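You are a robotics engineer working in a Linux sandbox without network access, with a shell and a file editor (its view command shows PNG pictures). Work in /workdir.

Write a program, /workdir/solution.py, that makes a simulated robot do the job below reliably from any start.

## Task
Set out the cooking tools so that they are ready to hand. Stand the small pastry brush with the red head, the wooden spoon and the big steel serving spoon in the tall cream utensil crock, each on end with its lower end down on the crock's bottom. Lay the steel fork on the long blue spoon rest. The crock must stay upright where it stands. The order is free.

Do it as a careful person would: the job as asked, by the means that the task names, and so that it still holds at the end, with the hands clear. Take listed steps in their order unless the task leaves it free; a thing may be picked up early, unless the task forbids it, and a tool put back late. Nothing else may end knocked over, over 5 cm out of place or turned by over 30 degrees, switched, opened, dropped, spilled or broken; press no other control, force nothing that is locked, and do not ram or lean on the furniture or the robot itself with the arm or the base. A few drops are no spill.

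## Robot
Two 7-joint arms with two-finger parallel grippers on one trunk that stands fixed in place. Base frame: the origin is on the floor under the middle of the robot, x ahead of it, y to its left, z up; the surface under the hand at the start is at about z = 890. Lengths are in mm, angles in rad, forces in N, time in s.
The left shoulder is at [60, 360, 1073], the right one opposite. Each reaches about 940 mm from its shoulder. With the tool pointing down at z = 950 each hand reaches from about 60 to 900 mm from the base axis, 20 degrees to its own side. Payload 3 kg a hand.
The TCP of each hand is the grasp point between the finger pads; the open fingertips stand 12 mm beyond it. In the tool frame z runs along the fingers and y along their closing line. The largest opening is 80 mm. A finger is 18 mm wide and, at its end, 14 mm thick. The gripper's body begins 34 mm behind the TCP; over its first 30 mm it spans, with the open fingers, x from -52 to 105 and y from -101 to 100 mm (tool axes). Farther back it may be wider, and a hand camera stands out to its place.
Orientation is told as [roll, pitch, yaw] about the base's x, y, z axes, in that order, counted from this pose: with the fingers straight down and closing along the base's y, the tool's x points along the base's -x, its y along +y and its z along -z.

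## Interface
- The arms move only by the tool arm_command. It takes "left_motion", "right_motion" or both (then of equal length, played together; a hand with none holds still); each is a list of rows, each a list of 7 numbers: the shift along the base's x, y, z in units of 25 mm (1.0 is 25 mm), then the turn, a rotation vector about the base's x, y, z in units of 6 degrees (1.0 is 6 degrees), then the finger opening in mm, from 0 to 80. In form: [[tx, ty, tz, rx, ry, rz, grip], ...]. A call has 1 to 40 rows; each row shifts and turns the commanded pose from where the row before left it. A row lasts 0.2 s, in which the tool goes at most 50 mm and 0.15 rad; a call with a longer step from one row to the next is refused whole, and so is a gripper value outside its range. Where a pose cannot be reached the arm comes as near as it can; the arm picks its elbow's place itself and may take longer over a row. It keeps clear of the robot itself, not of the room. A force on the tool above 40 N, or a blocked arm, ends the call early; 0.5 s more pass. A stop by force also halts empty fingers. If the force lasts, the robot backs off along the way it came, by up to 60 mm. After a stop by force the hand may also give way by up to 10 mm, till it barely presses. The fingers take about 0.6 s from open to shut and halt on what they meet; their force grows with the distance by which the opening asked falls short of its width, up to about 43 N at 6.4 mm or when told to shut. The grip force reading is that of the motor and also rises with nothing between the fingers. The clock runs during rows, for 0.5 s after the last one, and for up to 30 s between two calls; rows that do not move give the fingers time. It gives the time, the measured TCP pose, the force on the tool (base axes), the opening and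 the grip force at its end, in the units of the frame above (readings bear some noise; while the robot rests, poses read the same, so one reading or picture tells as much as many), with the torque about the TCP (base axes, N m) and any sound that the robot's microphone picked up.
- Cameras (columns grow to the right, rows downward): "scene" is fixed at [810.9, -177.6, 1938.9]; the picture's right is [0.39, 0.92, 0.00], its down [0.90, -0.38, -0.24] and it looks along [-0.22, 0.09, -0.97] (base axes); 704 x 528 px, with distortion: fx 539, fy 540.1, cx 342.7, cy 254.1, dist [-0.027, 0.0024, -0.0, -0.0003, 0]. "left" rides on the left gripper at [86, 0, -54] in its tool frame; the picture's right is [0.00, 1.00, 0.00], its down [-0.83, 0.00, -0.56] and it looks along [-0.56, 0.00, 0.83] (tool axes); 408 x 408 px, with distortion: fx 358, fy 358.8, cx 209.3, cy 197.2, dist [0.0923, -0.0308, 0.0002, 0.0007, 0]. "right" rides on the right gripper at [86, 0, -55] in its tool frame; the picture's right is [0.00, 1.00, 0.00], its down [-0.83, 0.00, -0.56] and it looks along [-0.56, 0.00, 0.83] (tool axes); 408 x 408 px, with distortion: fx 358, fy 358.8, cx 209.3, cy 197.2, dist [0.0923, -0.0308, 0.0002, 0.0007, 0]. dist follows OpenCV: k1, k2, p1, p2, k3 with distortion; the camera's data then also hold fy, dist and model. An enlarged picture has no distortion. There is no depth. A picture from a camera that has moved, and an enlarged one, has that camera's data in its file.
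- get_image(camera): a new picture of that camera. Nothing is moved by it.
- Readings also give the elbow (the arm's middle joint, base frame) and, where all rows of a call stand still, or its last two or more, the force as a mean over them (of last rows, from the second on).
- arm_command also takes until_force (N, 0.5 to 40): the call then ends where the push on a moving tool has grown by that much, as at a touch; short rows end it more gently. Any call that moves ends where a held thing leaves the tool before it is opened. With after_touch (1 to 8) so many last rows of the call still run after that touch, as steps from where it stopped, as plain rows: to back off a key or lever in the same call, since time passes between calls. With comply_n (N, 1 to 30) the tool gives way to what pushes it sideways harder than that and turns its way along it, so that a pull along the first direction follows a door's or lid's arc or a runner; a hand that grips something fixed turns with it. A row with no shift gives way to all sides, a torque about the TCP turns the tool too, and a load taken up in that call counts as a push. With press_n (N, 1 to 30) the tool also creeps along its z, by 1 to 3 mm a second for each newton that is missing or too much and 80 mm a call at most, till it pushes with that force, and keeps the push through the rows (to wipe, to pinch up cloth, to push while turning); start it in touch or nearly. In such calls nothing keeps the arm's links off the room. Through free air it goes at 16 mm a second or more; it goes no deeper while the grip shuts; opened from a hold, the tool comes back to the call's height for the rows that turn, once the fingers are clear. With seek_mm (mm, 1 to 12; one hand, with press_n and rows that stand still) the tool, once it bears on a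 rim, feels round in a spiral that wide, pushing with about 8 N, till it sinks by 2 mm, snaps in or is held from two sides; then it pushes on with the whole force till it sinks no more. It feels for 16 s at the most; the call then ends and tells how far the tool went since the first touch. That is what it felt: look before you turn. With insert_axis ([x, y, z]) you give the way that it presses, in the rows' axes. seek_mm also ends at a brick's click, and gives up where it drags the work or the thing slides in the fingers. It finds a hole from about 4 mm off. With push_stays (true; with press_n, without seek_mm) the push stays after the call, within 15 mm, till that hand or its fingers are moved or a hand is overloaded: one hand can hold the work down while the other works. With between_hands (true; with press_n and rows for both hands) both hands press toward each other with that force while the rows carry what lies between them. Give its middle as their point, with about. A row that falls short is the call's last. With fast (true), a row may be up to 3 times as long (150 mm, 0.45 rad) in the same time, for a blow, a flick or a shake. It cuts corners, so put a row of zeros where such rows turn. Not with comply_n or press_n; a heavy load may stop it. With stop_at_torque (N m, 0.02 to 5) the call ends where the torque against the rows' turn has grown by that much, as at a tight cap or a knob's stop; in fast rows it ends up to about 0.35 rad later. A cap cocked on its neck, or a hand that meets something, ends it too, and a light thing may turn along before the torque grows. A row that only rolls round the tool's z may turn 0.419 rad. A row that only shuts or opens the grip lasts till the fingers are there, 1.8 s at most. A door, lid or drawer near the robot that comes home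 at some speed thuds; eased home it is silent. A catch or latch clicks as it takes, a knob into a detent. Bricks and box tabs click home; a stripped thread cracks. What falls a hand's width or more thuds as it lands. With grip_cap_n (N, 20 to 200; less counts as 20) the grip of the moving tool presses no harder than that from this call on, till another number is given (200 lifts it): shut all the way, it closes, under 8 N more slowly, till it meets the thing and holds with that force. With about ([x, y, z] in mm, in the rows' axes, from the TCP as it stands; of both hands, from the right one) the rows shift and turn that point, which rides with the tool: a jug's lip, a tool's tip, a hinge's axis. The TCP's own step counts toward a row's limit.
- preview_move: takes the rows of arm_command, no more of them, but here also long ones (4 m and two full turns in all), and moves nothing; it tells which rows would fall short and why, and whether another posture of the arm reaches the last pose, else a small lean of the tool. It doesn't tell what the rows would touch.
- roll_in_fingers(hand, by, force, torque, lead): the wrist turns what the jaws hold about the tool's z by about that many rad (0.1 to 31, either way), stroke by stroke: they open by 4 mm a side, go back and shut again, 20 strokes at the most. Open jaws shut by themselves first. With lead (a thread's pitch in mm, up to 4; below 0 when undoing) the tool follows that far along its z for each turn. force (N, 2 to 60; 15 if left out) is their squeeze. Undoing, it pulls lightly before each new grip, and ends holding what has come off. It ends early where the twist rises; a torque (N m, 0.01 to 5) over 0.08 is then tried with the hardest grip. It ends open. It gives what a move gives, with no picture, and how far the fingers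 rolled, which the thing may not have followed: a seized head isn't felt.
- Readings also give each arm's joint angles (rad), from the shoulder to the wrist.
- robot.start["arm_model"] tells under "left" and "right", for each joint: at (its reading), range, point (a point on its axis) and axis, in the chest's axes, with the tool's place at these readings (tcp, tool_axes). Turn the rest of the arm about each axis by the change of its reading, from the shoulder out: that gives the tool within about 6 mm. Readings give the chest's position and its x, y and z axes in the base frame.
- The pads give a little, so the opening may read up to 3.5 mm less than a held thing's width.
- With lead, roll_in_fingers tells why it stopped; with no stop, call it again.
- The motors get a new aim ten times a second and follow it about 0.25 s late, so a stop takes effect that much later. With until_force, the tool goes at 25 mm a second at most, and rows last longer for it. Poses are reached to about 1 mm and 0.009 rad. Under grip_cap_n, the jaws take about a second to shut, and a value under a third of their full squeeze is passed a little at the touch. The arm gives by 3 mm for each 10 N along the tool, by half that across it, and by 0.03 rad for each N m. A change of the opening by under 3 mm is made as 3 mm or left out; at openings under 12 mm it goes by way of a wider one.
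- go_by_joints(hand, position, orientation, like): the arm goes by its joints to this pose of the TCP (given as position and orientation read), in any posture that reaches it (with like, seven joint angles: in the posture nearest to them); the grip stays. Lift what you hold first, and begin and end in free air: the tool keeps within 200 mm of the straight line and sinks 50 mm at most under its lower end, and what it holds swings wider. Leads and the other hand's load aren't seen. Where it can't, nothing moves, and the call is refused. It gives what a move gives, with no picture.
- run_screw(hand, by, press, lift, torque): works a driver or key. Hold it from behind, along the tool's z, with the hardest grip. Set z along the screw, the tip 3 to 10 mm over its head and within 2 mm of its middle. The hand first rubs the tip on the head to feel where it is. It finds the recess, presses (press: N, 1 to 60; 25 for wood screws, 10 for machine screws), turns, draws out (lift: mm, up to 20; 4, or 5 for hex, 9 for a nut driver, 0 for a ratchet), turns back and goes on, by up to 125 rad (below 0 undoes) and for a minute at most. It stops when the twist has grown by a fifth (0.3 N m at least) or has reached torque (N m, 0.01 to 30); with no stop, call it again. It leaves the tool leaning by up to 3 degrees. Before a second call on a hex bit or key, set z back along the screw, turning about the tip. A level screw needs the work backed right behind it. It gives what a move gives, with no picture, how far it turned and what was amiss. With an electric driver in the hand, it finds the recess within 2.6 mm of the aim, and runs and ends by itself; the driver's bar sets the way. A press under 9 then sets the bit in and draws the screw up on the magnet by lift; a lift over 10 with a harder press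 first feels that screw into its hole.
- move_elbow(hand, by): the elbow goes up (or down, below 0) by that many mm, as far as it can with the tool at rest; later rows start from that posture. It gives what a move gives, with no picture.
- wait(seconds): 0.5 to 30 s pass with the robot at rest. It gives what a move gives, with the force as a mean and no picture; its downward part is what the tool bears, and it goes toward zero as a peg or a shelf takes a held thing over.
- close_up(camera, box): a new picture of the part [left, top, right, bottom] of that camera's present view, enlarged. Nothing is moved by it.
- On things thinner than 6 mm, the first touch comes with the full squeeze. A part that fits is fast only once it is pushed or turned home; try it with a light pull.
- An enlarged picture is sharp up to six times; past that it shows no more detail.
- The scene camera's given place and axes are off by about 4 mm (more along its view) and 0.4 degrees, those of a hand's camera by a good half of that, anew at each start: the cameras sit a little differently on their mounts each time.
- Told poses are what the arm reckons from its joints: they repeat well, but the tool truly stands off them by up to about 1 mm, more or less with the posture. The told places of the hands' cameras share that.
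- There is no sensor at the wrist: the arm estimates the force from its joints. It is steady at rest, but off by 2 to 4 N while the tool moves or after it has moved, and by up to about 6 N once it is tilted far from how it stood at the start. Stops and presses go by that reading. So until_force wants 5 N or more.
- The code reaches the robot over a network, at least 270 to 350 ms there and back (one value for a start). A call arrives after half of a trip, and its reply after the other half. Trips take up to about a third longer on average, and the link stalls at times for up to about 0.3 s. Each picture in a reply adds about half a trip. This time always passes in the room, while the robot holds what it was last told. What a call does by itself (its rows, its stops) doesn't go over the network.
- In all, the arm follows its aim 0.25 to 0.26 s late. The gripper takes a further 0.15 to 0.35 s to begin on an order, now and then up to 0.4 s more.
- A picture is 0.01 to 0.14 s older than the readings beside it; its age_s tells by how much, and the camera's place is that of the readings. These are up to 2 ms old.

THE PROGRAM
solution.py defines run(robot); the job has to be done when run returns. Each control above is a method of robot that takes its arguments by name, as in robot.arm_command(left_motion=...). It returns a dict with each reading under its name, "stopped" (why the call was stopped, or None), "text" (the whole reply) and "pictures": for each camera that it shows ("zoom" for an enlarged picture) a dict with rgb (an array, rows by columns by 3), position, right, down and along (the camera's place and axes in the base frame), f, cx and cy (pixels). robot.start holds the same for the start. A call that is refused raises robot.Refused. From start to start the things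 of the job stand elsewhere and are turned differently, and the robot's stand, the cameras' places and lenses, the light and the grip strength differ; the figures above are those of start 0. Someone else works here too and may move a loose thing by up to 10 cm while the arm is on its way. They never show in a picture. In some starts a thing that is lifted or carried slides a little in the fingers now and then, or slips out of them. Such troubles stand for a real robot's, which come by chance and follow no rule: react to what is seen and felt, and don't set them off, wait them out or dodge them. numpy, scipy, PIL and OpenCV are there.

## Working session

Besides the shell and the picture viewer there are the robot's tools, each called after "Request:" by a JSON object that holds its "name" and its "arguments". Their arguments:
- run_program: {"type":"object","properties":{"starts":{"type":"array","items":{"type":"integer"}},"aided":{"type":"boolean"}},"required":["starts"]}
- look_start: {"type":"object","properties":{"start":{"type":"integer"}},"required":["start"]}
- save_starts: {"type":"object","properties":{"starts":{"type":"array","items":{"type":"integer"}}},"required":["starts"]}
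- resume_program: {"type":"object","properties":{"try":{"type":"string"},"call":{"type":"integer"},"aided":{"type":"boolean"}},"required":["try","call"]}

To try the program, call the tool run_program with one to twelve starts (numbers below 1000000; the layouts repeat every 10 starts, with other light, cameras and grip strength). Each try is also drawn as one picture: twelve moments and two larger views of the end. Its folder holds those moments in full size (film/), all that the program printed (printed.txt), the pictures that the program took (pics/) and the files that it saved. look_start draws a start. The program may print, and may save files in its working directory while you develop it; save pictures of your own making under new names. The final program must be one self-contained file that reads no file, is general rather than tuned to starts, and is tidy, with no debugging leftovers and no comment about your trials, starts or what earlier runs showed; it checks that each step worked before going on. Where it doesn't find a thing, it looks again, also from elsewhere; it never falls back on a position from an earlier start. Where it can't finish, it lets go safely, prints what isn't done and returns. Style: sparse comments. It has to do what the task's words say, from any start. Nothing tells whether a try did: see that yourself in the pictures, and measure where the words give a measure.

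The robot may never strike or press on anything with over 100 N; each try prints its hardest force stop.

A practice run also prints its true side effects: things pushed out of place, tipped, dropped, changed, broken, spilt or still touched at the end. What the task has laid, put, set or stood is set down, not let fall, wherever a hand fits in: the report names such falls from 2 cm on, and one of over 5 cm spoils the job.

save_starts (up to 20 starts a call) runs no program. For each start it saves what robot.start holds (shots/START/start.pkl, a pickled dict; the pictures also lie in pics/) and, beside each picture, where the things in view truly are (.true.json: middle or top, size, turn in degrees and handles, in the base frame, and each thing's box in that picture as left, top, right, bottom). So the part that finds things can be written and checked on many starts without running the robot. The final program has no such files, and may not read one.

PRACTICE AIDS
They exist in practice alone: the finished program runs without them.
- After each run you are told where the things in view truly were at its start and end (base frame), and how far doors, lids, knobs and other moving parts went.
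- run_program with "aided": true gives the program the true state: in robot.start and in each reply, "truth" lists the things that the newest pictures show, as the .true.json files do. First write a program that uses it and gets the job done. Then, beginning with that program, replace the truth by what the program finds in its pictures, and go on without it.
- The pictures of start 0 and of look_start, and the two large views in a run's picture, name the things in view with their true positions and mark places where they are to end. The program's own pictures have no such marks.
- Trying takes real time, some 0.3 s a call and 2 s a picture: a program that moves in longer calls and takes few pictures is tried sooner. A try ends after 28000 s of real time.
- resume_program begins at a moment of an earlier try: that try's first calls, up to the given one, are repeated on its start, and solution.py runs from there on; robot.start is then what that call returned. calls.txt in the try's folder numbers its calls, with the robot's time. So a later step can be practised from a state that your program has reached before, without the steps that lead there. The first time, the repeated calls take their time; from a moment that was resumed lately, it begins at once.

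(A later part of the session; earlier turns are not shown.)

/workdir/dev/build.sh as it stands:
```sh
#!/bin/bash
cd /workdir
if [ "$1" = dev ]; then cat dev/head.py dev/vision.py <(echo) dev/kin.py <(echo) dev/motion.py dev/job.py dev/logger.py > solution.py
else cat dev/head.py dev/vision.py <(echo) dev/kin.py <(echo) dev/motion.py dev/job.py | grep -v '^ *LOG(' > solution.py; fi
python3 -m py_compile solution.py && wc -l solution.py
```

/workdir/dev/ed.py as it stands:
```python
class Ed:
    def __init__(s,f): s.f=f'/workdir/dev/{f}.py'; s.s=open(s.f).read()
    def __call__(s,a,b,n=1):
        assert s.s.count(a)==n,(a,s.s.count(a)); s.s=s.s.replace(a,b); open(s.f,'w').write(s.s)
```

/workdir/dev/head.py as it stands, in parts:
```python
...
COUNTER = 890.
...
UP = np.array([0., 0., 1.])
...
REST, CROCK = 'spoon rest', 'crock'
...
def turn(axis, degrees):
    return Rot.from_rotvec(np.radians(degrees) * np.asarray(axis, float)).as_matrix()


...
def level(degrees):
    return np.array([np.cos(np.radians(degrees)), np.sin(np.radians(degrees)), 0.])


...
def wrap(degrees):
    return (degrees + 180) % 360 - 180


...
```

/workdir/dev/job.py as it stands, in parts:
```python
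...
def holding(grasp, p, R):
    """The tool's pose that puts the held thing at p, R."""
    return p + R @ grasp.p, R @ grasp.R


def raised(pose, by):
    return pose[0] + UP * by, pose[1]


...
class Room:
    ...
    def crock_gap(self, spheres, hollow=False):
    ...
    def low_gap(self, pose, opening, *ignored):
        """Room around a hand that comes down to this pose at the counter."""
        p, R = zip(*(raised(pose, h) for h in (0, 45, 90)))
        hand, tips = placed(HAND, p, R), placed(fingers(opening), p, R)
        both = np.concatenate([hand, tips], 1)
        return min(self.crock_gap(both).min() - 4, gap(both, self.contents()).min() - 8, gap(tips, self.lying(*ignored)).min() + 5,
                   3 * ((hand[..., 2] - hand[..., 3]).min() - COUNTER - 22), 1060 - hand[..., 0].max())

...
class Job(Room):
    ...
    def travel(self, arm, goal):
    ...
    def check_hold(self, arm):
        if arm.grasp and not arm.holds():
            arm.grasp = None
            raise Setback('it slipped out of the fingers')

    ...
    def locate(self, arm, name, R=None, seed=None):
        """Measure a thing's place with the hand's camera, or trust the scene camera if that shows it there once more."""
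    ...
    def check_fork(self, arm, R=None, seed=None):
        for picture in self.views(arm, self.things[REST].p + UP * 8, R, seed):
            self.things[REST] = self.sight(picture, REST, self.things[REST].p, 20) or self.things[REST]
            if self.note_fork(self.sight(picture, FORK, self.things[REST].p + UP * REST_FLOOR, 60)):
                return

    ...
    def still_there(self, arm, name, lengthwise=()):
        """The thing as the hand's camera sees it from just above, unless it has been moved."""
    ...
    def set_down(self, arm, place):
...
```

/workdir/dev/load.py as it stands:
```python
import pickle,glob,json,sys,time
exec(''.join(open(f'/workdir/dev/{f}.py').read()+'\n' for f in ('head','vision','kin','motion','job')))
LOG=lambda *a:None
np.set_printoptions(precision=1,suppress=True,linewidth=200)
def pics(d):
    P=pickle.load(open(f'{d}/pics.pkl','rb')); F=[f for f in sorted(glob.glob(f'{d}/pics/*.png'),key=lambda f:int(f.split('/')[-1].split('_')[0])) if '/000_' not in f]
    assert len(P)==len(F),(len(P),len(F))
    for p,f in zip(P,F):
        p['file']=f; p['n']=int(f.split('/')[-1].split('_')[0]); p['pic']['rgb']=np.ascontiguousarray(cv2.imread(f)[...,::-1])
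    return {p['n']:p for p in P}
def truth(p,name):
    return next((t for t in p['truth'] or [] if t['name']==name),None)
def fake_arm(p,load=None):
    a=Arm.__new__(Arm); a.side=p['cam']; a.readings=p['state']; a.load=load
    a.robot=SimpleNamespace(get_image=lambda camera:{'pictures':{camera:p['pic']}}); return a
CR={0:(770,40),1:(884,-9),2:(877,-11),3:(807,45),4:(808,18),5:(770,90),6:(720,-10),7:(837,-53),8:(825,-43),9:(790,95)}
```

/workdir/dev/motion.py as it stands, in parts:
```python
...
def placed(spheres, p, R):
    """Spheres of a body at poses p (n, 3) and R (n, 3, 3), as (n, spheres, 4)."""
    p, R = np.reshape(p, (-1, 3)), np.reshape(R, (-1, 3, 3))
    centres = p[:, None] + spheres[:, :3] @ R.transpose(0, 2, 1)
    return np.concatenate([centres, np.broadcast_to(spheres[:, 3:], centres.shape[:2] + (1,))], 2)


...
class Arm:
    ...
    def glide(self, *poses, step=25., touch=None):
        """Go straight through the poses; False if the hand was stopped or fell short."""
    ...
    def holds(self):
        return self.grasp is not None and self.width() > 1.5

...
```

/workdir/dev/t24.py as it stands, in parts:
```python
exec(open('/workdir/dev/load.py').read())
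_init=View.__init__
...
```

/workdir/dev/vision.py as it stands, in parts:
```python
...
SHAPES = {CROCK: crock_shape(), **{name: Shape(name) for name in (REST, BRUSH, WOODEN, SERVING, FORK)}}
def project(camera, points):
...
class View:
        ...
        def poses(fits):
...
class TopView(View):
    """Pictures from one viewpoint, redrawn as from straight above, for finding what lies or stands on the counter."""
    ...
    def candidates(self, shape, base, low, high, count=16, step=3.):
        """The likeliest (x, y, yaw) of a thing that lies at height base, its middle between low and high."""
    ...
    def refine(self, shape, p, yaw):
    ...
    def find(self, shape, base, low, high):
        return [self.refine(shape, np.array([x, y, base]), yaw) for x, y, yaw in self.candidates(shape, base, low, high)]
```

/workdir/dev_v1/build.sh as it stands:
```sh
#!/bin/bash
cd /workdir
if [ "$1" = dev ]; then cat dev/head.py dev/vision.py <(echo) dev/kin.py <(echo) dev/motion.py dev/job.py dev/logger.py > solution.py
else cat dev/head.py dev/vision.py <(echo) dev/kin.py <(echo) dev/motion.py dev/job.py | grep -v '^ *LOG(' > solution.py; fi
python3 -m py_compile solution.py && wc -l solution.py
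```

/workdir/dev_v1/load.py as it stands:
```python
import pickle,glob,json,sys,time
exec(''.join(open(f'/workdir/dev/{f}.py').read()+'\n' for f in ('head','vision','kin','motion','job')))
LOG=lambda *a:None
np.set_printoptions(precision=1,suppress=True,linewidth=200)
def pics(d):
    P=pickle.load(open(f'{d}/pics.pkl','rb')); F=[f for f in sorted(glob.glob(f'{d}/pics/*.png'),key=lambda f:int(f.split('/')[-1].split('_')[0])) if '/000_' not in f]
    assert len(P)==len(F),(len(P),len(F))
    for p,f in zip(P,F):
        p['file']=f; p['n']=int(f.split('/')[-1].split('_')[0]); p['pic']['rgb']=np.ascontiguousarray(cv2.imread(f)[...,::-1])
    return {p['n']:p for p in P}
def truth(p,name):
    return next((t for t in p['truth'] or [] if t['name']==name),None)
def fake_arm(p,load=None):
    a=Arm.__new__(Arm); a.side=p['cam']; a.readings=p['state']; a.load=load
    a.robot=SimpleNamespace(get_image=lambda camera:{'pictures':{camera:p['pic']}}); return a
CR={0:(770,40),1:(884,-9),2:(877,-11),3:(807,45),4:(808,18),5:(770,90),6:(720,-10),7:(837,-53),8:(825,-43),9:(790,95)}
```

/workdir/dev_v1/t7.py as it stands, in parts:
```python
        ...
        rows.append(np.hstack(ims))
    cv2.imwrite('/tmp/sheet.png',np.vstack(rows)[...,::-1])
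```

```bash
cd /workdir && cat > /tmp/a.py <<'E'
exec(open('/workdir/dev/load.py').read())
P=pics('runs/013_start62'); p=P[24]; c=np.array([664,-200,890.]); pic=p['pic']
v=TopView([pic],c-260,c+260,898)
F=sorted(v.find(SHAPES[REST],COUNTER,c-120,c+120),key=lambda t:-t.score)
for t in F[:5]: print(t.p,t.yaw,t.fit,t.score)
t=v.refine(SHAPES[REST],c,-88); print('true start',t.p,t.yaw,t.fit,t.score)
print(v.candidates(SHAPES[REST],COUNTER,c-120,c+120)[:5])
im=cv2.resize(pic['rgb'],None,fx=2,fy=2,interpolation=cv2.INTER_CUBIC)[...,::-1].copy()
for th,col in ((F[0],(0,0,255)),(t,(0,255,0))):
    for u in project(pic,th.p+th.shape.points@turn(UP,th.yaw).T): cv2.circle(im,(int(u[0]*2),int(u[1]*2)),1,col,-1)
cv2.imwrite('/tmp/sheet.png',im)
E
python3 /tmp/a.py
```

```text
[ 665.8 -194.5  890. ] -86.69999999999999 0.6073223874803041 0.6073223874803041
[ 664.4 -195.7  890. ] -92.19999999999999 0.43938842737512107 0.43938842737512107
[ 664.1 -196.3  890. ] -75.80000000000001 0.4212497932537738 0.4212497932537738
[ 661.3 -207.7  890. ] -86.75 0.3943833794051261 0.31924469227190194
[ 664.1 -183.7  890. ] -87.0 0.4381801288206623 0.30711134293399955
true start [ 664.2 -194.   890. ] -88.55 0.6138265268630524 0.6138265268630524
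[[np.float64(667.0), np.float64(-197.0), 276], [np.float64(664.0), np.float64(-173.0), 276], [np.float64(661.0), np.float64(-200.0), 264], [np.float64(658.0), np.float64(-194.0), 288], [np.float64(667.0), np.float64(-176.0), 114]]
```

View /tmp/sheet.png

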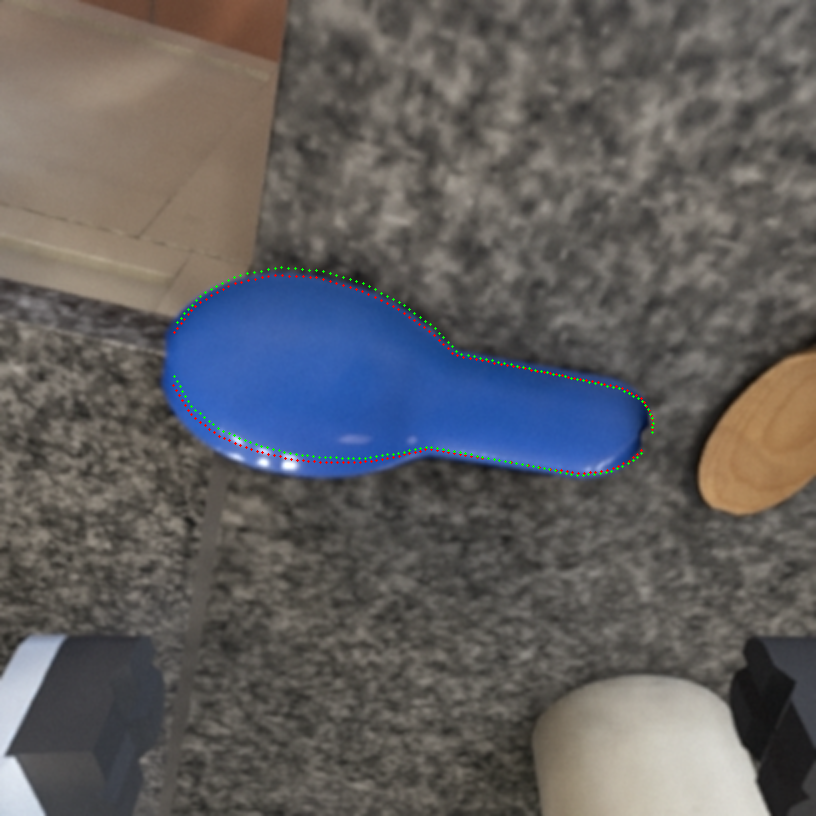

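```bash
cd /workdir && python3 - <<'E'
exec(open('dev/ed.py').read())
j=Ed('job')
j("""        options = []
        for p, yaw in places:
            pose, on_rest = holding(grasp, p, turn(UP, yaw)), p[2] > COUNTER
            for spare in (10,) if on_rest else (22, 11):
                room = self.low_gap(pose, grasp.width + spare, grasp.name, *[REST] * int(on_rest))
                if room >= 6:
                    options.append(SimpleNamespace(grasp=grasp, goal=None, p=p, poses=[pose, raised(pose, 90)], opening=grasp.width + spare,
""",'''        """Ways to take up or lay down a thing at these places; it is held aloft a little toward the middle of the counter."""
        options, middle = [], np.mean([thing.p for thing in self.things.values()], 0)
        for p, yaw in places:
            pose, on_rest = holding(grasp, p, turn(UP, yaw)), p[2] > COUNTER
            aloft = pose[0] + UP * 90 + np.clip(middle - p, 0, 150) * [.25, .25, 0], pose[1]
            if min(self.low_gap(aloft, 80), self.crock_gap(placed(grasp.load, *aloft))[0]) < 30:
                aloft = raised(pose, 90)
            for spare in (10,) if on_rest else (22, 11):
                room = self.low_gap(pose, grasp.width + spare, grasp.name, *[REST] * int(on_rest))
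                if room >= 6:
                    options.append(SimpleNamespace(grasp=grasp, goal=None, p=p, poses=[pose, aloft], opening=grasp.width + spare,
''')
j("""        for _ in range(3):
            self.travel(arm, put.posture)
            arm.glide(raised(put.poses[0], 35), step=5, touch=6)
            if not arm.holds() or self.still_there(arm, REST):
                self.set_down(arm, put)
                self.check_fork(arm, put.poses[0][1], put.posture)
                return
            arm.glide(put.poses[1], step=15)
            self.locate(arm, REST, put.poses[0][1], put.posture)
""","""        for leeway in (4, 7, 12):
            self.travel(arm, put.posture)
            arm.glide(raised(put.poses[0], 35), step=5, touch=6)
            rest, near = self.things[REST], self.still_there(arm, REST)
            if arm.holds() and near and abs((near.p - rest.p) @ level(rest.yaw + 90)) + abs(wrap(near.yaw - rest.yaw)) < leeway:
                self.set_down(arm, put)
                self.check_fork(arm, put.poses[0][1], put.posture)
                return
            arm.glide(put.poses[1], step=15)
            self.check_hold(arm)
            self.things[REST] = near or self.locate(arm, REST, put.poses[0][1], put.posture)
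""")
E
python3 dev/t2.py | cut -c1-230; grep -h 'near spoon rest' runs/01[1-3]*/log.txt | cut -c19-
```

```text
0 | fork r (103, 196, 0) 0.2 0.5 | past l (186, 0, 30) 0.0 0.6 az0 s0 l22 | wood r (183, 0, 30) 0.0 1.0 az0 s24 l16 | serv l (172, 0, 30) 0.0 2.3 az0 s-24 l11 3.9s
1 | fork l (103, 0, 15) 0.1 0.0 | past l (186, 0, 20) 1.7 2.2 az-15 s0 l16 | wood l (183, 0, 20) 0.4 2.1 az-15 s24 l16 | serv l (172, 0, 20) 0.4 3.9 az-15 s-24 l6 4.2s
2 | fork r (103, 196, 15) 0.3 0.0 | past l (186, 0, 20) 0.4 2.0 az-15 s0 l16 | wood l (183, 0, 20) 0.4 1.9 az-15 s24 l16 | serv r (172, 0, 20) 0.4 2.8 az0 s-24 l6 4.1s
3 | fork r (103, 196, 0) 0.2 0.0 | past l (18, 208, 30) 6.0 0.4 az0 s0 l22 | wood l (183, 0, 20) 0.4 1.2 az-15 s24 l16 | serv l (172, 0, 30) 0.0 3.3 az0 s-32 l11 3.2s
4 | fork r (103, 0, 0) 0.0 0.1 | past r (186, 0, 30) 0.1 0.8 az0 s0 l22 | wood l (183, 0, 30) 0.1 1.0 az0 s24 l16 | serv l (172, 0, 30) 1.3 2.3 az0 s-24 l11 3.9s
5 | fork r (103, 196, 28) 0.5 1.5 | past r (186, 0, 30) 0.1 1.0 az15 s0 l22 | wood l (183, 0, 20) 0.4 1.0 az0 s24 l16 | serv l (172, 0, 30) 0.0 3.0 az0 s-24 l11 3.1s
6 | fork r (103, 0, 0) 0.0 0.7 | past l (18, 208, 30) 6.0 0.5 az0 s0 l22 | wood l (183, 0, 20) 0.4 1.4 az-15 s24 l16 | serv l (172, 0, 30) 0.0 3.4 az0 s-32 l11 3.4s
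7 | fork r (103, 0, 15) 0.1 0.0 | past r (186, 0, 30) 0.0 0.5 az0 s0 l22 | wood r (183, 0, 30) 0.0 0.9 az0 s24 l16 | serv l (172, 0, 20) 1.1 3.8 az0 s-24 l6 3.4s
8 | fork r (103, 0, 0) 0.0 0.1 | past l (186, 0, 30) 0.0 1.5 az-15 s0 l16 | wood r (183, 0, 30) 0.0 1.1 az0 s24 l16 | serv l (172, 0, 20) 0.4 2.8 az-15 s-24 l11 3.6s
9 | fork r (103, 196, 28) 0.5 3.3 | past l (18, 208, 30) 6.0 0.4 az0 s0 l22 | wood r (183, 0, 20) 0.4 2.4 az15 s32 l16 | serv l (172, 0, 30) 0.0 3.2 az0 s-32 l11 3.6s
 [1.6 2.  0. ] -0.85 0.77 0
 [ 1.   -0.11  0.  ] -0.45 0.97 0
 [-1.58  3.39  0.  ] -2.65 0.91 0
 [-1.59  4.45  0.  ] -2.30 0.82 0
 [2. 1. 0.] 0.75 0.80 0
 [0.58 1.29 0.  ] -0.70 0.93 0
 [1.39 0.29 0.  ] 1.05 0.86 0
 [-1.41 -0.59  0.  ] 0.75 0.90 0
 [ 3.01 -1.43  0.  ] 1.50 0.86 0
 [5.   4.03 0.  ] -1.50 0.93 0
 [-1.02  2.56  0.  ] -1.45 0.81 0
 [-4.01 -1.4   0.  ] -1.35 0.97 0
 [-6.06 -5.1   0.  ] -3.80 0.75 0
 [1.03 0.66 0.  ] -3.05 0.89 0
 [ 1.01 -0.31  0.  ] 0.85 0.92 0
 [1.4  0.41 0.  ] -0.40 0.95 0
 [-1.    3.11  0.  ] -1.15 0.82 0
 [0.01 0.57 0.  ] 0.75 0.92 0
 [-0.02 -0.6   0.  ] 2.55 0.94 0
 [-0.59  2.58  0.  ] 1.50 0.86 0
```

```bash
cd /workdir && sed -i 's/for leeway in (4, 7, 12):/for leeway in (6, 9, 14):/' dev/job.py && cat dev/inject.py dev/build_inject.sh
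```

```text
# dev-only fault injection, chosen by layout
_LAYOUT = {(465, -124): 0, (474, -183): 1, (429, -209): 2, (604, -224): 3, (510, -184): 4, (435, -134): 5, (524, -259): 6, (426, -194): 7, (501, -274): 8, (544, -185): 9}
_MODES = MODES_HERE
_Job = Job
class Job(_Job):
    def __init__(s, robot):
        super().__init__(robot)
        c = next(t['centre'] for t in robot.start['truth'] if t['name'] == FORK)
        s.layout = min(_LAYOUT.items(), key=lambda kv: np.hypot(*np.subtract(kv[0], c[:2])))[1]
        s.modes = dict(_MODES.get(s.layout, {})); s.rng = np.random.default_rng(int(abs(robot.start['pictures']['scene']['position'][0]) * 10))
        LOG('MODES', s.modes)
    def take(s, key):
        if s.modes.get(key, 0):
            v = s.modes.pop(key); LOG('INJECT', key, v); return v
    def pick_up(s, pick):
        super().pick_up(pick)
        name, arm = pick.grasp.name, pick.arm
        left = s.modes.get(('flip', name), 0)
        if left and pick.grasp.shape is SHAPES[name]:
            s.modes[('flip', name)] = left - 1; LOG('INJECT flip', name)
            p, R = pick.poses[1]; opts = []
            for k in (1, -1):
                for pitch in (0, 20, -20):
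                    axis = R @ pick.grasp.R.T @ [1, 0, 0]
                    Rn = turn(np.cross(UP, axis), pitch) @ turn(axis, k * s.rng.uniform(75, 100)) @ R
                    opts.append(SimpleNamespace(poses=[(np.array([max(p[0], 520), np.clip(p[1], -130, 400), 1040.]), Rn)], cost=abs(pitch) / 20))
            opts = [o for o in s.feasible(arm, opts) if arm.links(o.posture)[0, 3:, 2].min() > 990 and s.crock_gap(placed(HAND, *o.poses[0]))[0] > 20]
            if opts:
                s.travel(arm, opts[0].posture)
            arm.opening = 80.; arm.shift(-arm.aim[1][:, 2] * 50, step=10); arm.shift(UP * 60); arm.grip(0); s.check_hold(arm)
        v = s.take(('stale', name))
        if v:
            goal = REST if name == FORK else CROCK
            s.things[goal].p = s.things[goal].p + v
            s.offset = v
    def lay_on_rest(s, arm, put):
        if getattr(s, 'offset', None) is not None:
            s.offset = None; put = s.feasible(arm, s.rest_options(put.grasp))[0]
        super().lay_on_rest(arm, put)
    def stand_in_crock(s, arm, put):
        if getattr(s, 'offset', None) is not None:
            s.offset = None; put = s.feasible(arm, s.crock_options(put.grasp, arm))[0]
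        super().stand_in_crock(arm, put)
    def still_there(s, arm, name, lengthwise=()):
        near = super().still_there(arm, name, lengthwise)
        v = near and s.take(('along', name))
        if v: s.things[name].p = s.things[name].p + v * level(near.yaw)
        return near
    def survey(s):
        super().survey()
        for name in (*ORDER, CROCK, REST):
            if s.take(('hide', name)): s.things.pop(name, None)
    def goal_options(s, grasp, arm):
        return [] if ('shift', grasp.name) in s.modes and grasp.name not in s.handled else super().goal_options(grasp, arm)
#!/bin/bash
cd /workdir; dev/build.sh dev >/dev/null; python3 - "$1" <<'P'
import sys
open('/workdir/solution.py','a').write(open('/workdir/dev/inject.py').read().replace('MODES_HERE',sys.argv[1]))
P
python3 -m py_compile solution.py
```

```bash
cd /workdir && dev/build_inject.sh "{0:{('flip',FORK):2,('shift',WOODEN):1},1:{('flip',BRUSH):2},2:{('stale',FORK):np.array([7.,5,0])},3:{('flip',FORK):1,('flip',WOODEN):1},4:{('along',FORK):32},5:{('flip',BRUSH):2,('shift',SERVING):1},6:{('along',FORK):-30,('flip',SERVING):1},7:{('flip',FORK):2},8:{('shift',FORK):1,('hide',WOODEN):1}}"
```

```text
(no output)
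```

Request:
{"name": "run_program", "arguments": {"starts": [70,71,72,73,74,75,76,77,78], "aided": true}}

```text
start 70: the program ran to its end; ended at 428 s after 191 calls; force stops 0; side effects: fork was dropped, not set down; picture: runs/014_start70/film.png
truly, at the start (base frame, mm): pastry brush middle [568.0, 36.0, 896.0], turned -179.0 degrees; crock top [770.0, 40.0, 900.0], turned -90.0 degrees; wooden spoon middle [624.0, -176.0, 898.0], turned 93.0 degrees; serving spoon middle [499.0, 346.0, 901.0], turned 90.0 degrees; fork middle [465.0, -124.0, 901.0], turned -140.0 degrees; spoon rest middle [821.0, -148.0, 904.0], turned -123.0 degrees; utensil crock middle [770.0, 40.0, 970.0], turned -90.0 degrees; courgette slice middle [775.0, 275.0, 902.0], turned -90.0 degrees; courgette slice middle [782.0, 262.0, 906.0], turned -90.0 degrees; courgette slice middle [776.0, 344.0, 906.0], turned -90.0 degrees; courgette slice middle [772.0, 357.0, 905.0], turned -90.0 degrees; courgette slice middle [769.0, 371.0, 905.0], turned -90.0 degrees; courgette slice middle [789.0, 250.0, 906.0], turned -90.0 degrees; courgette slice middle [765.0, 385.0, 902.0], turned -90.0 degrees; courgette slice middle [795.0, 237.0, 906.0], turned -90.0 degrees; plastic board middle [800.0, 290.0, 895.0], turned -88.0 degrees
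truly, at the end (base frame, mm): pastry brush middle [776.0, 40.0, 989.0], turned 0.0 degrees; wooden spoon middle [796.0, 66.0, 1023.0], turned 0.0 degrees; serving spoon middle [791.0, 13.0, 1015.0], turned -6.0 degrees; fork middle [816.0, -150.0, 911.0], turned -122.0 degrees; spoon rest middle [821.0, -148.0, 904.0], turned -123.0 degrees
truly, parts that move: kitchen scale tare button slides from 0 (shut) to 2 (open) mm: -0 at the start, -0 to -0 on the way, -0 at the end
fork - it slipped out of the fingers
fork - it slipped out of the fingers

start 71: the program ran to its end; ended at 343 s after 169 calls; force stops 0; side effects: none; picture: runs/014_start71/film.png
truly, at the start (base frame, mm): pastry brush middle [420.0, 253.0, 896.0], turned 102.0 degrees; crock top [884.0, -9.0, 900.0], turned -116.0 degrees; wooden spoon middle [487.0, 25.0, 898.0], turned -179.0 degrees; serving spoon middle [576.0, 225.0, 901.0], turned -82.0 degrees; fork middle [474.0, -183.0, 901.0], turned -135.0 degrees; spoon rest middle [677.0, -114.0, 904.0], turned -142.0 degrees; courgette slice middle [775.0, 275.0, 902.0], turned -90.0 degrees; courgette slice middle [782.0, 262.0, 906.0], turned -90.0 degrees; courgette slice middle [789.0, 250.0, 906.0], turned -90.0 degrees; courgette slice middle [795.0, 237.0, 906.0], turned -90.0 degrees; courgette slice middle [776.0, 344.0, 906.0], turned -90.0 degrees; courgette slice middle [772.0, 357.0, 905.0], turned -90.0 degrees; plastic board middle [800.0, 290.0, 895.0], turned -88.0 degrees; courgette slice middle [769.0, 371.0, 905.0], turned -90.0 degrees; courgette slice middle [765.0, 385.0, 902.0], turned -90.0 degrees; courgette slice middle [841.0, 307.0, 906.0], turned -89.0 degrees
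truly, at the end (base frame, mm): pastry brush middle [893.0, -6.0, 989.0], turned -19.0 degrees; wooden spoon middle [906.0, 6.0, 1027.0], turned -17.0 degrees; serving spoon middle [905.0, -34.0, 1010.0], turned -26.0 degrees; fork middle [677.0, -110.0, 911.0], turned -143.0 degrees; spoon rest middle [677.0, -114.0, 904.0], turned -142.0 degrees
truly, parts that move: kitchen scale tare button slides from 0 (shut) to 2 (open) mm: -0 at the start, -0 to -0 on the way, -0 at the end
pastry brush - it slipped out of the fingers
pastry brush - it slipped out of the fingers

start 72: the program crashed; ended at 60 s after 29 calls; force stops 0; side effects: fork is still touched; picture: runs/014_start72/film.png
truly, at the start (base frame, mm): pastry brush middle [572.0, 224.0, 896.0], turned -97.0 degrees; crock top [878.0, -9.0, 900.0], turned 97.0 degrees; wooden spoon middle [550.0, -50.0, 898.0], turned 0.0 degrees; serving spoon middle [436.0, 125.0, 901.0], turned 89.0 degrees; fork middle [429.0, -209.0, 901.0], turned -120.0 degrees; spoon rest middle [664.0, -200.0, 904.0], turned -88.0 degrees; courgette slice middle [775.0, 275.0, 902.0], turned -90.0 degrees; courgette slice middle [776.0, 344.0, 906.0], turned -90.0 degrees; courgette slice middle [782.0, 262.0, 906.0], turned -90.0 degrees; courgette slice middle [772.0, 357.0, 905.0], turned -90.0 degrees; courgette slice middle [769.0, 371.0, 905.0], turned -90.0 degrees; courgette slice middle [789.0, 250.0, 906.0], turned -90.0 degrees; courgette slice middle [765.0, 385.0, 902.0], turned -90.0 degrees; courgette slice middle [795.0, 237.0, 906.0], turned -90.0 degrees; plastic board middle [800.0, 290.0, 895.0], turned -88.0 degrees; courgette slice middle [841.0, 307.0, 906.0], turned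 -89.0 degrees
truly, at the end (base frame, mm): pastry brush middle [572.0, 224.0, 896.0], turned -97.0 degrees; crock top [878.0, -9.0, 900.0], turned 97.0 degrees; wooden spoon middle [550.0, -50.0, 898.0], turned 0.0 degrees; serving spoon middle [436.0, 125.0, 901.0], turned 89.0 degrees; fork middle [467.0, -173.0, 991.0], turned -120.0 degrees; spoon rest middle [664.0, -200.0, 904.0], turned -88.0 degrees; utensil crock middle [878.0, -9.0, 970.0], turned 97.0 degrees
truly, parts that move: kitchen scale tare button slides from 0 (shut) to 2 (open) mm: -0 at the start, -0 to -0 on the way, -0 at the end
Traceback (most recent call last):
  File "solution.py", line 1272, in run
    _run(_Spy(robot))
    ~~~~^^^^^^^^^^^^^
  File "solution.py", line 1219, in run
    left = Job(robot).work()
  File "solution.py", line 1208, in work
    self.attempt(self.move, name)
    ~~~~~~~~~~~~^^^^^^^^^^^^^^^^^
  File "solution.py", line 1193, in attempt
    step(*arguments)
    ~~~~^^^^^^^^^^^^
  File "solution.py", line 1169, in move
    self.pick_up(pick)
    ~~~~~~~~~~~~^^^^^^
  File "solution.py", line 1305, in pick_up
    v = s.take(('stale', name))
  File "solution.py", line 1287, in take
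    if s.modes.get(key, 0):
       ~~~~~~~~~~~^^^^^^^^
ValueError: The truth value of an array with more than one element is ambiguous. Use a.any() or a.all()

start 73: the program ran to its end; ended at 420 s after 215 calls; force stops 0; side effects: none; picture: runs/014_start73/film.png
truly, at the start (base frame, mm): pastry brush middle [572.0, 33.0, 896.0], turned -7.0 degrees; crock top [807.0, 45.0, 900.0], turned -81.0 degrees; wooden spoon middle [550.0, -50.0, 898.0], turned 0.0 degrees; serving spoon middle [521.0, 291.0, 901.0], turned 46.0 degrees; fork middle [604.0, -224.0, 901.0], turned 161.0 degrees; spoon rest middle [777.0, -146.0, 904.0], turned -81.0 degrees; courgette slice middle [775.0, 275.0, 902.0], turned -90.0 degrees; courgette slice middle [782.0, 262.0, 906.0], turned -90.0 degrees; courgette slice middle [776.0, 344.0, 906.0], turned -90.0 degrees; courgette slice middle [772.0, 357.0, 905.0], turned -90.0 degrees; courgette slice middle [769.0, 371.0, 905.0], turned -90.0 degrees; courgette slice middle [789.0, 250.0, 906.0], turned -90.0 degrees; courgette slice middle [765.0, 385.0, 902.0], turned -90.0 degrees; courgette slice middle [795.0, 237.0, 906.0], turned -90.0 degrees; plastic board middle [800.0, 290.0, 895.0], turned -88.0 degrees; courgette slice middle [841.0, 307.0, 906.0], turned -89.0 degrees
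truly, at the end (base frame, mm): pastry brush middle [825.0, 44.0, 993.0], turned -180.0 degrees; wooden spoon middle [834.0, 68.0, 1021.0], turned 2.0 degrees; serving spoon middle [832.0, 28.0, 1008.0], turned -17.0 degrees; fork middle [775.0, -152.0, 907.0], turned -82.0 degrees; spoon rest middle [779.0, -146.0, 904.0], turned -85.0 degrees
truly, parts that move: kitchen scale tare button slides from 0 (shut) to 2 (open) mm: -0 at the start, -0 to -0 on the way, -0 at the end
fork - it slipped out of the fingers
wooden spoon - it slipped out of the fingers

start 74: the program ran to its end; ended at 325 s after 166 calls; force stops 0; side effects: none; picture: runs/014_start74/film.png
truly, at the start (base frame, mm): pastry brush middle [414.0, 158.0, 896.0], turned -139.0 degrees; wooden spoon middle [567.0, -42.0, 898.0], turned 178.0 degrees; serving spoon middle [384.0, 393.0, 901.0], turned 109.0 degrees; fork middle [510.0, -184.0, 901.0], turned 177.0 degrees; spoon rest middle [758.0, -165.0, 904.0], turned -159.0 degrees; courgette slice middle [725.0, 325.0, 902.0], turned -90.0 degrees; courgette slice middle [732.0, 313.0, 906.0], turned -90.0 degrees; courgette slice middle [739.0, 300.0, 906.0], turned -90.0 degrees; courgette slice middle [726.0, 394.0, 906.0], turned -90.0 degrees; courgette slice middle [722.0, 408.0, 905.0], turned -90.0 degrees; courgette slice middle [745.0, 287.0, 906.0], turned -90.0 degrees; courgette slice middle [718.0, 421.0, 905.0], turned -90.0 degrees; courgette slice middle [715.0, 435.0, 902.0], turned -90.0 degrees; plastic board middle [750.0, 340.0, 895.0], turned -88.0 degrees; courgette slice middle [791.0, 357.0, 906.0], turned -89.0 degrees; courgette slice middle [792.0, 371.0, 906.0], turned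 -90.0 degrees
truly, at the end (base frame, mm): pastry brush middle [816.0, 15.0, 990.0], turned 1.0 degrees; wooden spoon middle [835.0, 43.0, 1022.0], turned -1.0 degrees; serving spoon middle [829.0, -14.0, 1016.0], turned -7.0 degrees; fork middle [753.0, -162.0, 911.0], turned -160.0 degrees; spoon rest middle [758.0, -165.0, 904.0], turned -159.0 degrees; courgette slice middle [672.0, 671.0, 932.0], turned 167.0 degrees
truly, parts that move: kitchen scale tare button slides from 0 (shut) to 2 (open) mm: -0 at the start, -0 to -0 on the way, -0 at the end
fork - the fingers missed it
pastry brush - it has been moved

start 75: the program ran to its end; ended at 479 s after 236 calls; force stops 0; side effects: none; picture: runs/014_start75/film.png
truly, at the start (base frame, mm): pastry brush middle [477.0, 249.0, 896.0], turned -164.0 degrees; crock top [770.0, 90.0, 900.0], turned -90.0 degrees; wooden spoon middle [550.0, 0.0, 898.0], turned 0.0 degrees; serving spoon middle [546.0, 437.0, 901.0], turned 122.0 degrees; fork middle [435.0, -134.0, 901.0], turned -115.0 degrees; spoon rest middle [850.0, -71.0, 904.0], turned -4.0 degrees; utensil crock middle [770.0, 90.0, 970.0], turned -90.0 degrees; courgette slice middle [775.0, 325.0, 902.0], turned -90.0 degrees; courgette slice middle [782.0, 312.0, 906.0], turned -90.0 degrees; courgette slice middle [789.0, 300.0, 906.0], turned -90.0 degrees; courgette slice middle [796.0, 287.0, 906.0], turned -90.0 degrees; courgette slice middle [776.0, 394.0, 906.0], turned -90.0 degrees; courgette slice middle [772.0, 407.0, 905.0], turned -90.0 degrees; courgette slice middle [769.0, 421.0, 905.0], turned -90.0 degrees; plastic board middle [800.0, 340.0, 895.0], turned -88.0 degrees; courgette slice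 middle [765.0, 435.0, 902.0], turned -90.0 degrees
truly, at the end (base frame, mm): pastry brush middle [781.0, 92.0, 990.0], turned 4.0 degrees; wooden spoon middle [795.0, 119.0, 1023.0], turned 3.0 degrees; serving spoon middle [791.0, 65.0, 1012.0], turned -11.0 degrees; fork middle [846.0, -70.0, 911.0], turned -3.0 degrees; spoon rest middle [850.0, -71.0, 904.0], turned -4.0 degrees
truly, parts that move: kitchen scale tare button slides from 0 (shut) to 2 (open) mm: -0 at the start, -0 to -0 on the way, -0 at the end
pastry brush - it slipped out of the fingers
pastry brush - it slipped out of the fingers
wooden spoon - it has been moved
wooden spoon - it slipped out of the fingers

start 76: the program ran to its end; ended at 376 s after 201 calls; force stops 0; side effects: none; picture: runs/014_start76/film.png
truly, at the start (base frame, mm): pastry brush middle [501.0, 78.0, 896.0], turned 18.0 degrees; wooden spoon middle [500.0, -100.0, 898.0], turned 0.0 degrees; serving spoon middle [493.0, 248.0, 901.0], turned -25.0 degrees; fork middle [524.0, -259.0, 901.0], turned 164.0 degrees; spoon rest middle [800.0, -170.0, 904.0], turned -159.0 degrees; utensil crock middle [720.0, -10.0, 970.0], turned -90.0 degrees; courgette slice middle [732.0, 213.0, 906.0], turned -90.0 degrees; courgette slice middle [725.0, 225.0, 902.0], turned -90.0 degrees; courgette slice middle [739.0, 200.0, 906.0], turned -90.0 degrees; courgette slice middle [745.0, 187.0, 906.0], turned -90.0 degrees; courgette slice middle [726.0, 294.0, 906.0], turned -90.0 degrees; courgette slice middle [722.0, 308.0, 905.0], turned -90.0 degrees; courgette slice middle [718.0, 321.0, 905.0], turned -90.0 degrees; plastic board middle [750.0, 240.0, 895.0], turned -88.0 degrees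; courgette slice middle [715.0, 335.0, 902.0], turned -90.0 degrees; courgette slice middle [791.0, 257.0, 906.0], turned -89.0 degrees
truly, at the end (base frame, mm): pastry brush middle [736.0, -9.0, 994.0], turned 0.0 degrees; wooden spoon middle [745.0, 18.0, 1023.0], turned 2.0 degrees; serving spoon middle [744.0, -26.0, 1009.0], turned -20.0 degrees; fork middle [796.0, -171.0, 912.0], turned -160.0 degrees; spoon rest middle [800.0, -170.0, 904.0], turned -159.0 degrees; courgette slice middle [672.0, 571.0, 932.0], turned 167.0 degrees
truly, parts that move: kitchen scale tare button slides from 0 (shut) to 2 (open) mm: -0 at the start, -0 to -0 on the way, -0 at the end; crockery cupboard door turns from 0 (shut) to 100 (open) degrees: 0 at the start, 0 to 0 on the way, 0 at the end; top drawer unit drawer slides from 0 (shut) to 475 (open) mm: 0 at the start, 0 to 0 on the way, 0 at the end
fork - the fingers missed it
pastry brush - it has been moved
serving spoon - it slipped out of the fingers

start 77: the program ran to its end; ended at 361 s after 177 calls; force stops 0; side effects: none; picture: runs/014_start77/film.png
truly, at the start (base frame, mm): pastry brush middle [383.0, 73.0, 896.0], turned 108.0 degrees; wooden spoon middle [569.0, -82.0, 898.0], turned 90.0 degrees; serving spoon middle [390.0, 355.0, 901.0], turned 69.0 degrees; fork middle [426.0, -194.0, 901.0], turned 25.0 degrees; spoon rest middle [769.0, -203.0, 904.0], turned -173.0 degrees; courgette slice middle [732.0, 262.0, 906.0], turned -90.0 degrees; courgette slice middle [739.0, 250.0, 906.0], turned -90.0 degrees; courgette slice middle [745.0, 237.0, 906.0], turned -90.0 degrees; courgette slice middle [725.0, 275.0, 902.0], turned -90.0 degrees; plastic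 board middle [750.0, 290.0, 895.0], turned -88.0 degrees; courgette slice middle [726.0, 344.0, 906.0], turned -90.0 degrees; courgette slice middle [722.0, 357.0, 905.0], turned -90.0 degrees; courgette slice middle [719.0, 371.0, 905.0], turned -90.0 degrees; courgette slice middle [791.0, 307.0, 906.0], turned -89.0 degrees; courgette slice middle [715.0, 385.0, 902.0], turned -90.0 degrees; courgette slice middle [792.0, 321.0, 906.0], turned -90.0 degrees
truly, at the end (base frame, mm): pastry brush middle [845.0, -55.0, 989.0], turned -2.0 degrees; wooden spoon middle [864.0, -31.0, 1020.0], turned 0.0 degrees; serving spoon middle [856.0, -84.0, 1015.0], turned -9.0 degrees; fork middle [766.0, -202.0, 911.0], turned -174.0 degrees; spoon rest middle [769.0, -203.0, 904.0], turned -173.0 degrees; courgette slice middle [672.0, 621.0, 932.0], turned 167.0 degrees
truly, parts that move: kitchen scale tare button slides from 0 (shut) to 2 (open) mm: -0 at the start, -0 to -0 on the way, -0 at the end
fork - it slipped out of the fingers
fork - it slipped out of the fingers

start 78: the program ran to its end; ended at 323 s after 162 calls; force stops 0; side effects: none; picture: runs/014_start78/film.png
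truly, at the start (base frame, mm): pastry brush middle [501.0, 84.0, 896.0], turned -103.0 degrees; crock top [825.0, -43.0, 900.0], turned 123.0 degrees; wooden spoon middle [550.0, -100.0, 898.0], turned 0.0 degrees; serving spoon middle [501.0, 282.0, 901.0], turned 16.0 degrees; fork middle [501.0, -274.0, 901.0], turned 20.0 degrees; spoon rest middle [813.0, -244.0, 904.0], turned 87.0 degrees; courgette slice middle [782.0, 212.0, 906.0], turned -90.0 degrees; courgette slice middle [789.0, 200.0, 906.0], turned -90.0 degrees; courgette slice middle [775.0, 225.0, 902.0], turned -90.0 degrees; courgette slice middle [795.0, 187.0, 906.0], turned -90.0 degrees; courgette slice middle [776.0, 294.0, 906.0], turned -90.0 degrees; plastic board middle [800.0, 240.0, 895.0], turned -88.0 degrees; courgette slice middle [772.0, 307.0, 905.0], turned -90.0 degrees; courgette slice middle [769.0, 321.0, 905.0], turned -90.0 degrees; courgette slice middle [765.0, 335.0, 902.0], turned -90.0 degrees; courgette slice middle [841.0, 257.0, 906.0], turned -89.0 degrees
truly, at the end (base frame, mm): pastry brush middle [832.0, -44.0, 989.0], turned -14.0 degrees; crock top [825.0, -43.0, 900.0], turned 123.0 degrees; wooden spoon middle [855.0, -27.0, 1021.0], turned -8.0 degrees; serving spoon middle [839.0, -76.0, 1014.0], turned -22.0 degrees; fork middle [814.0, -240.0, 911.0], turned 85.0 degrees; spoon rest middle [813.0, -244.0, 904.0], turned 87.0 degrees
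truly, parts that move: kitchen scale tare button slides from 0 (shut) to 2 (open) mm: -0 at the start, -0 to -0 on the way, -0 at the end
```

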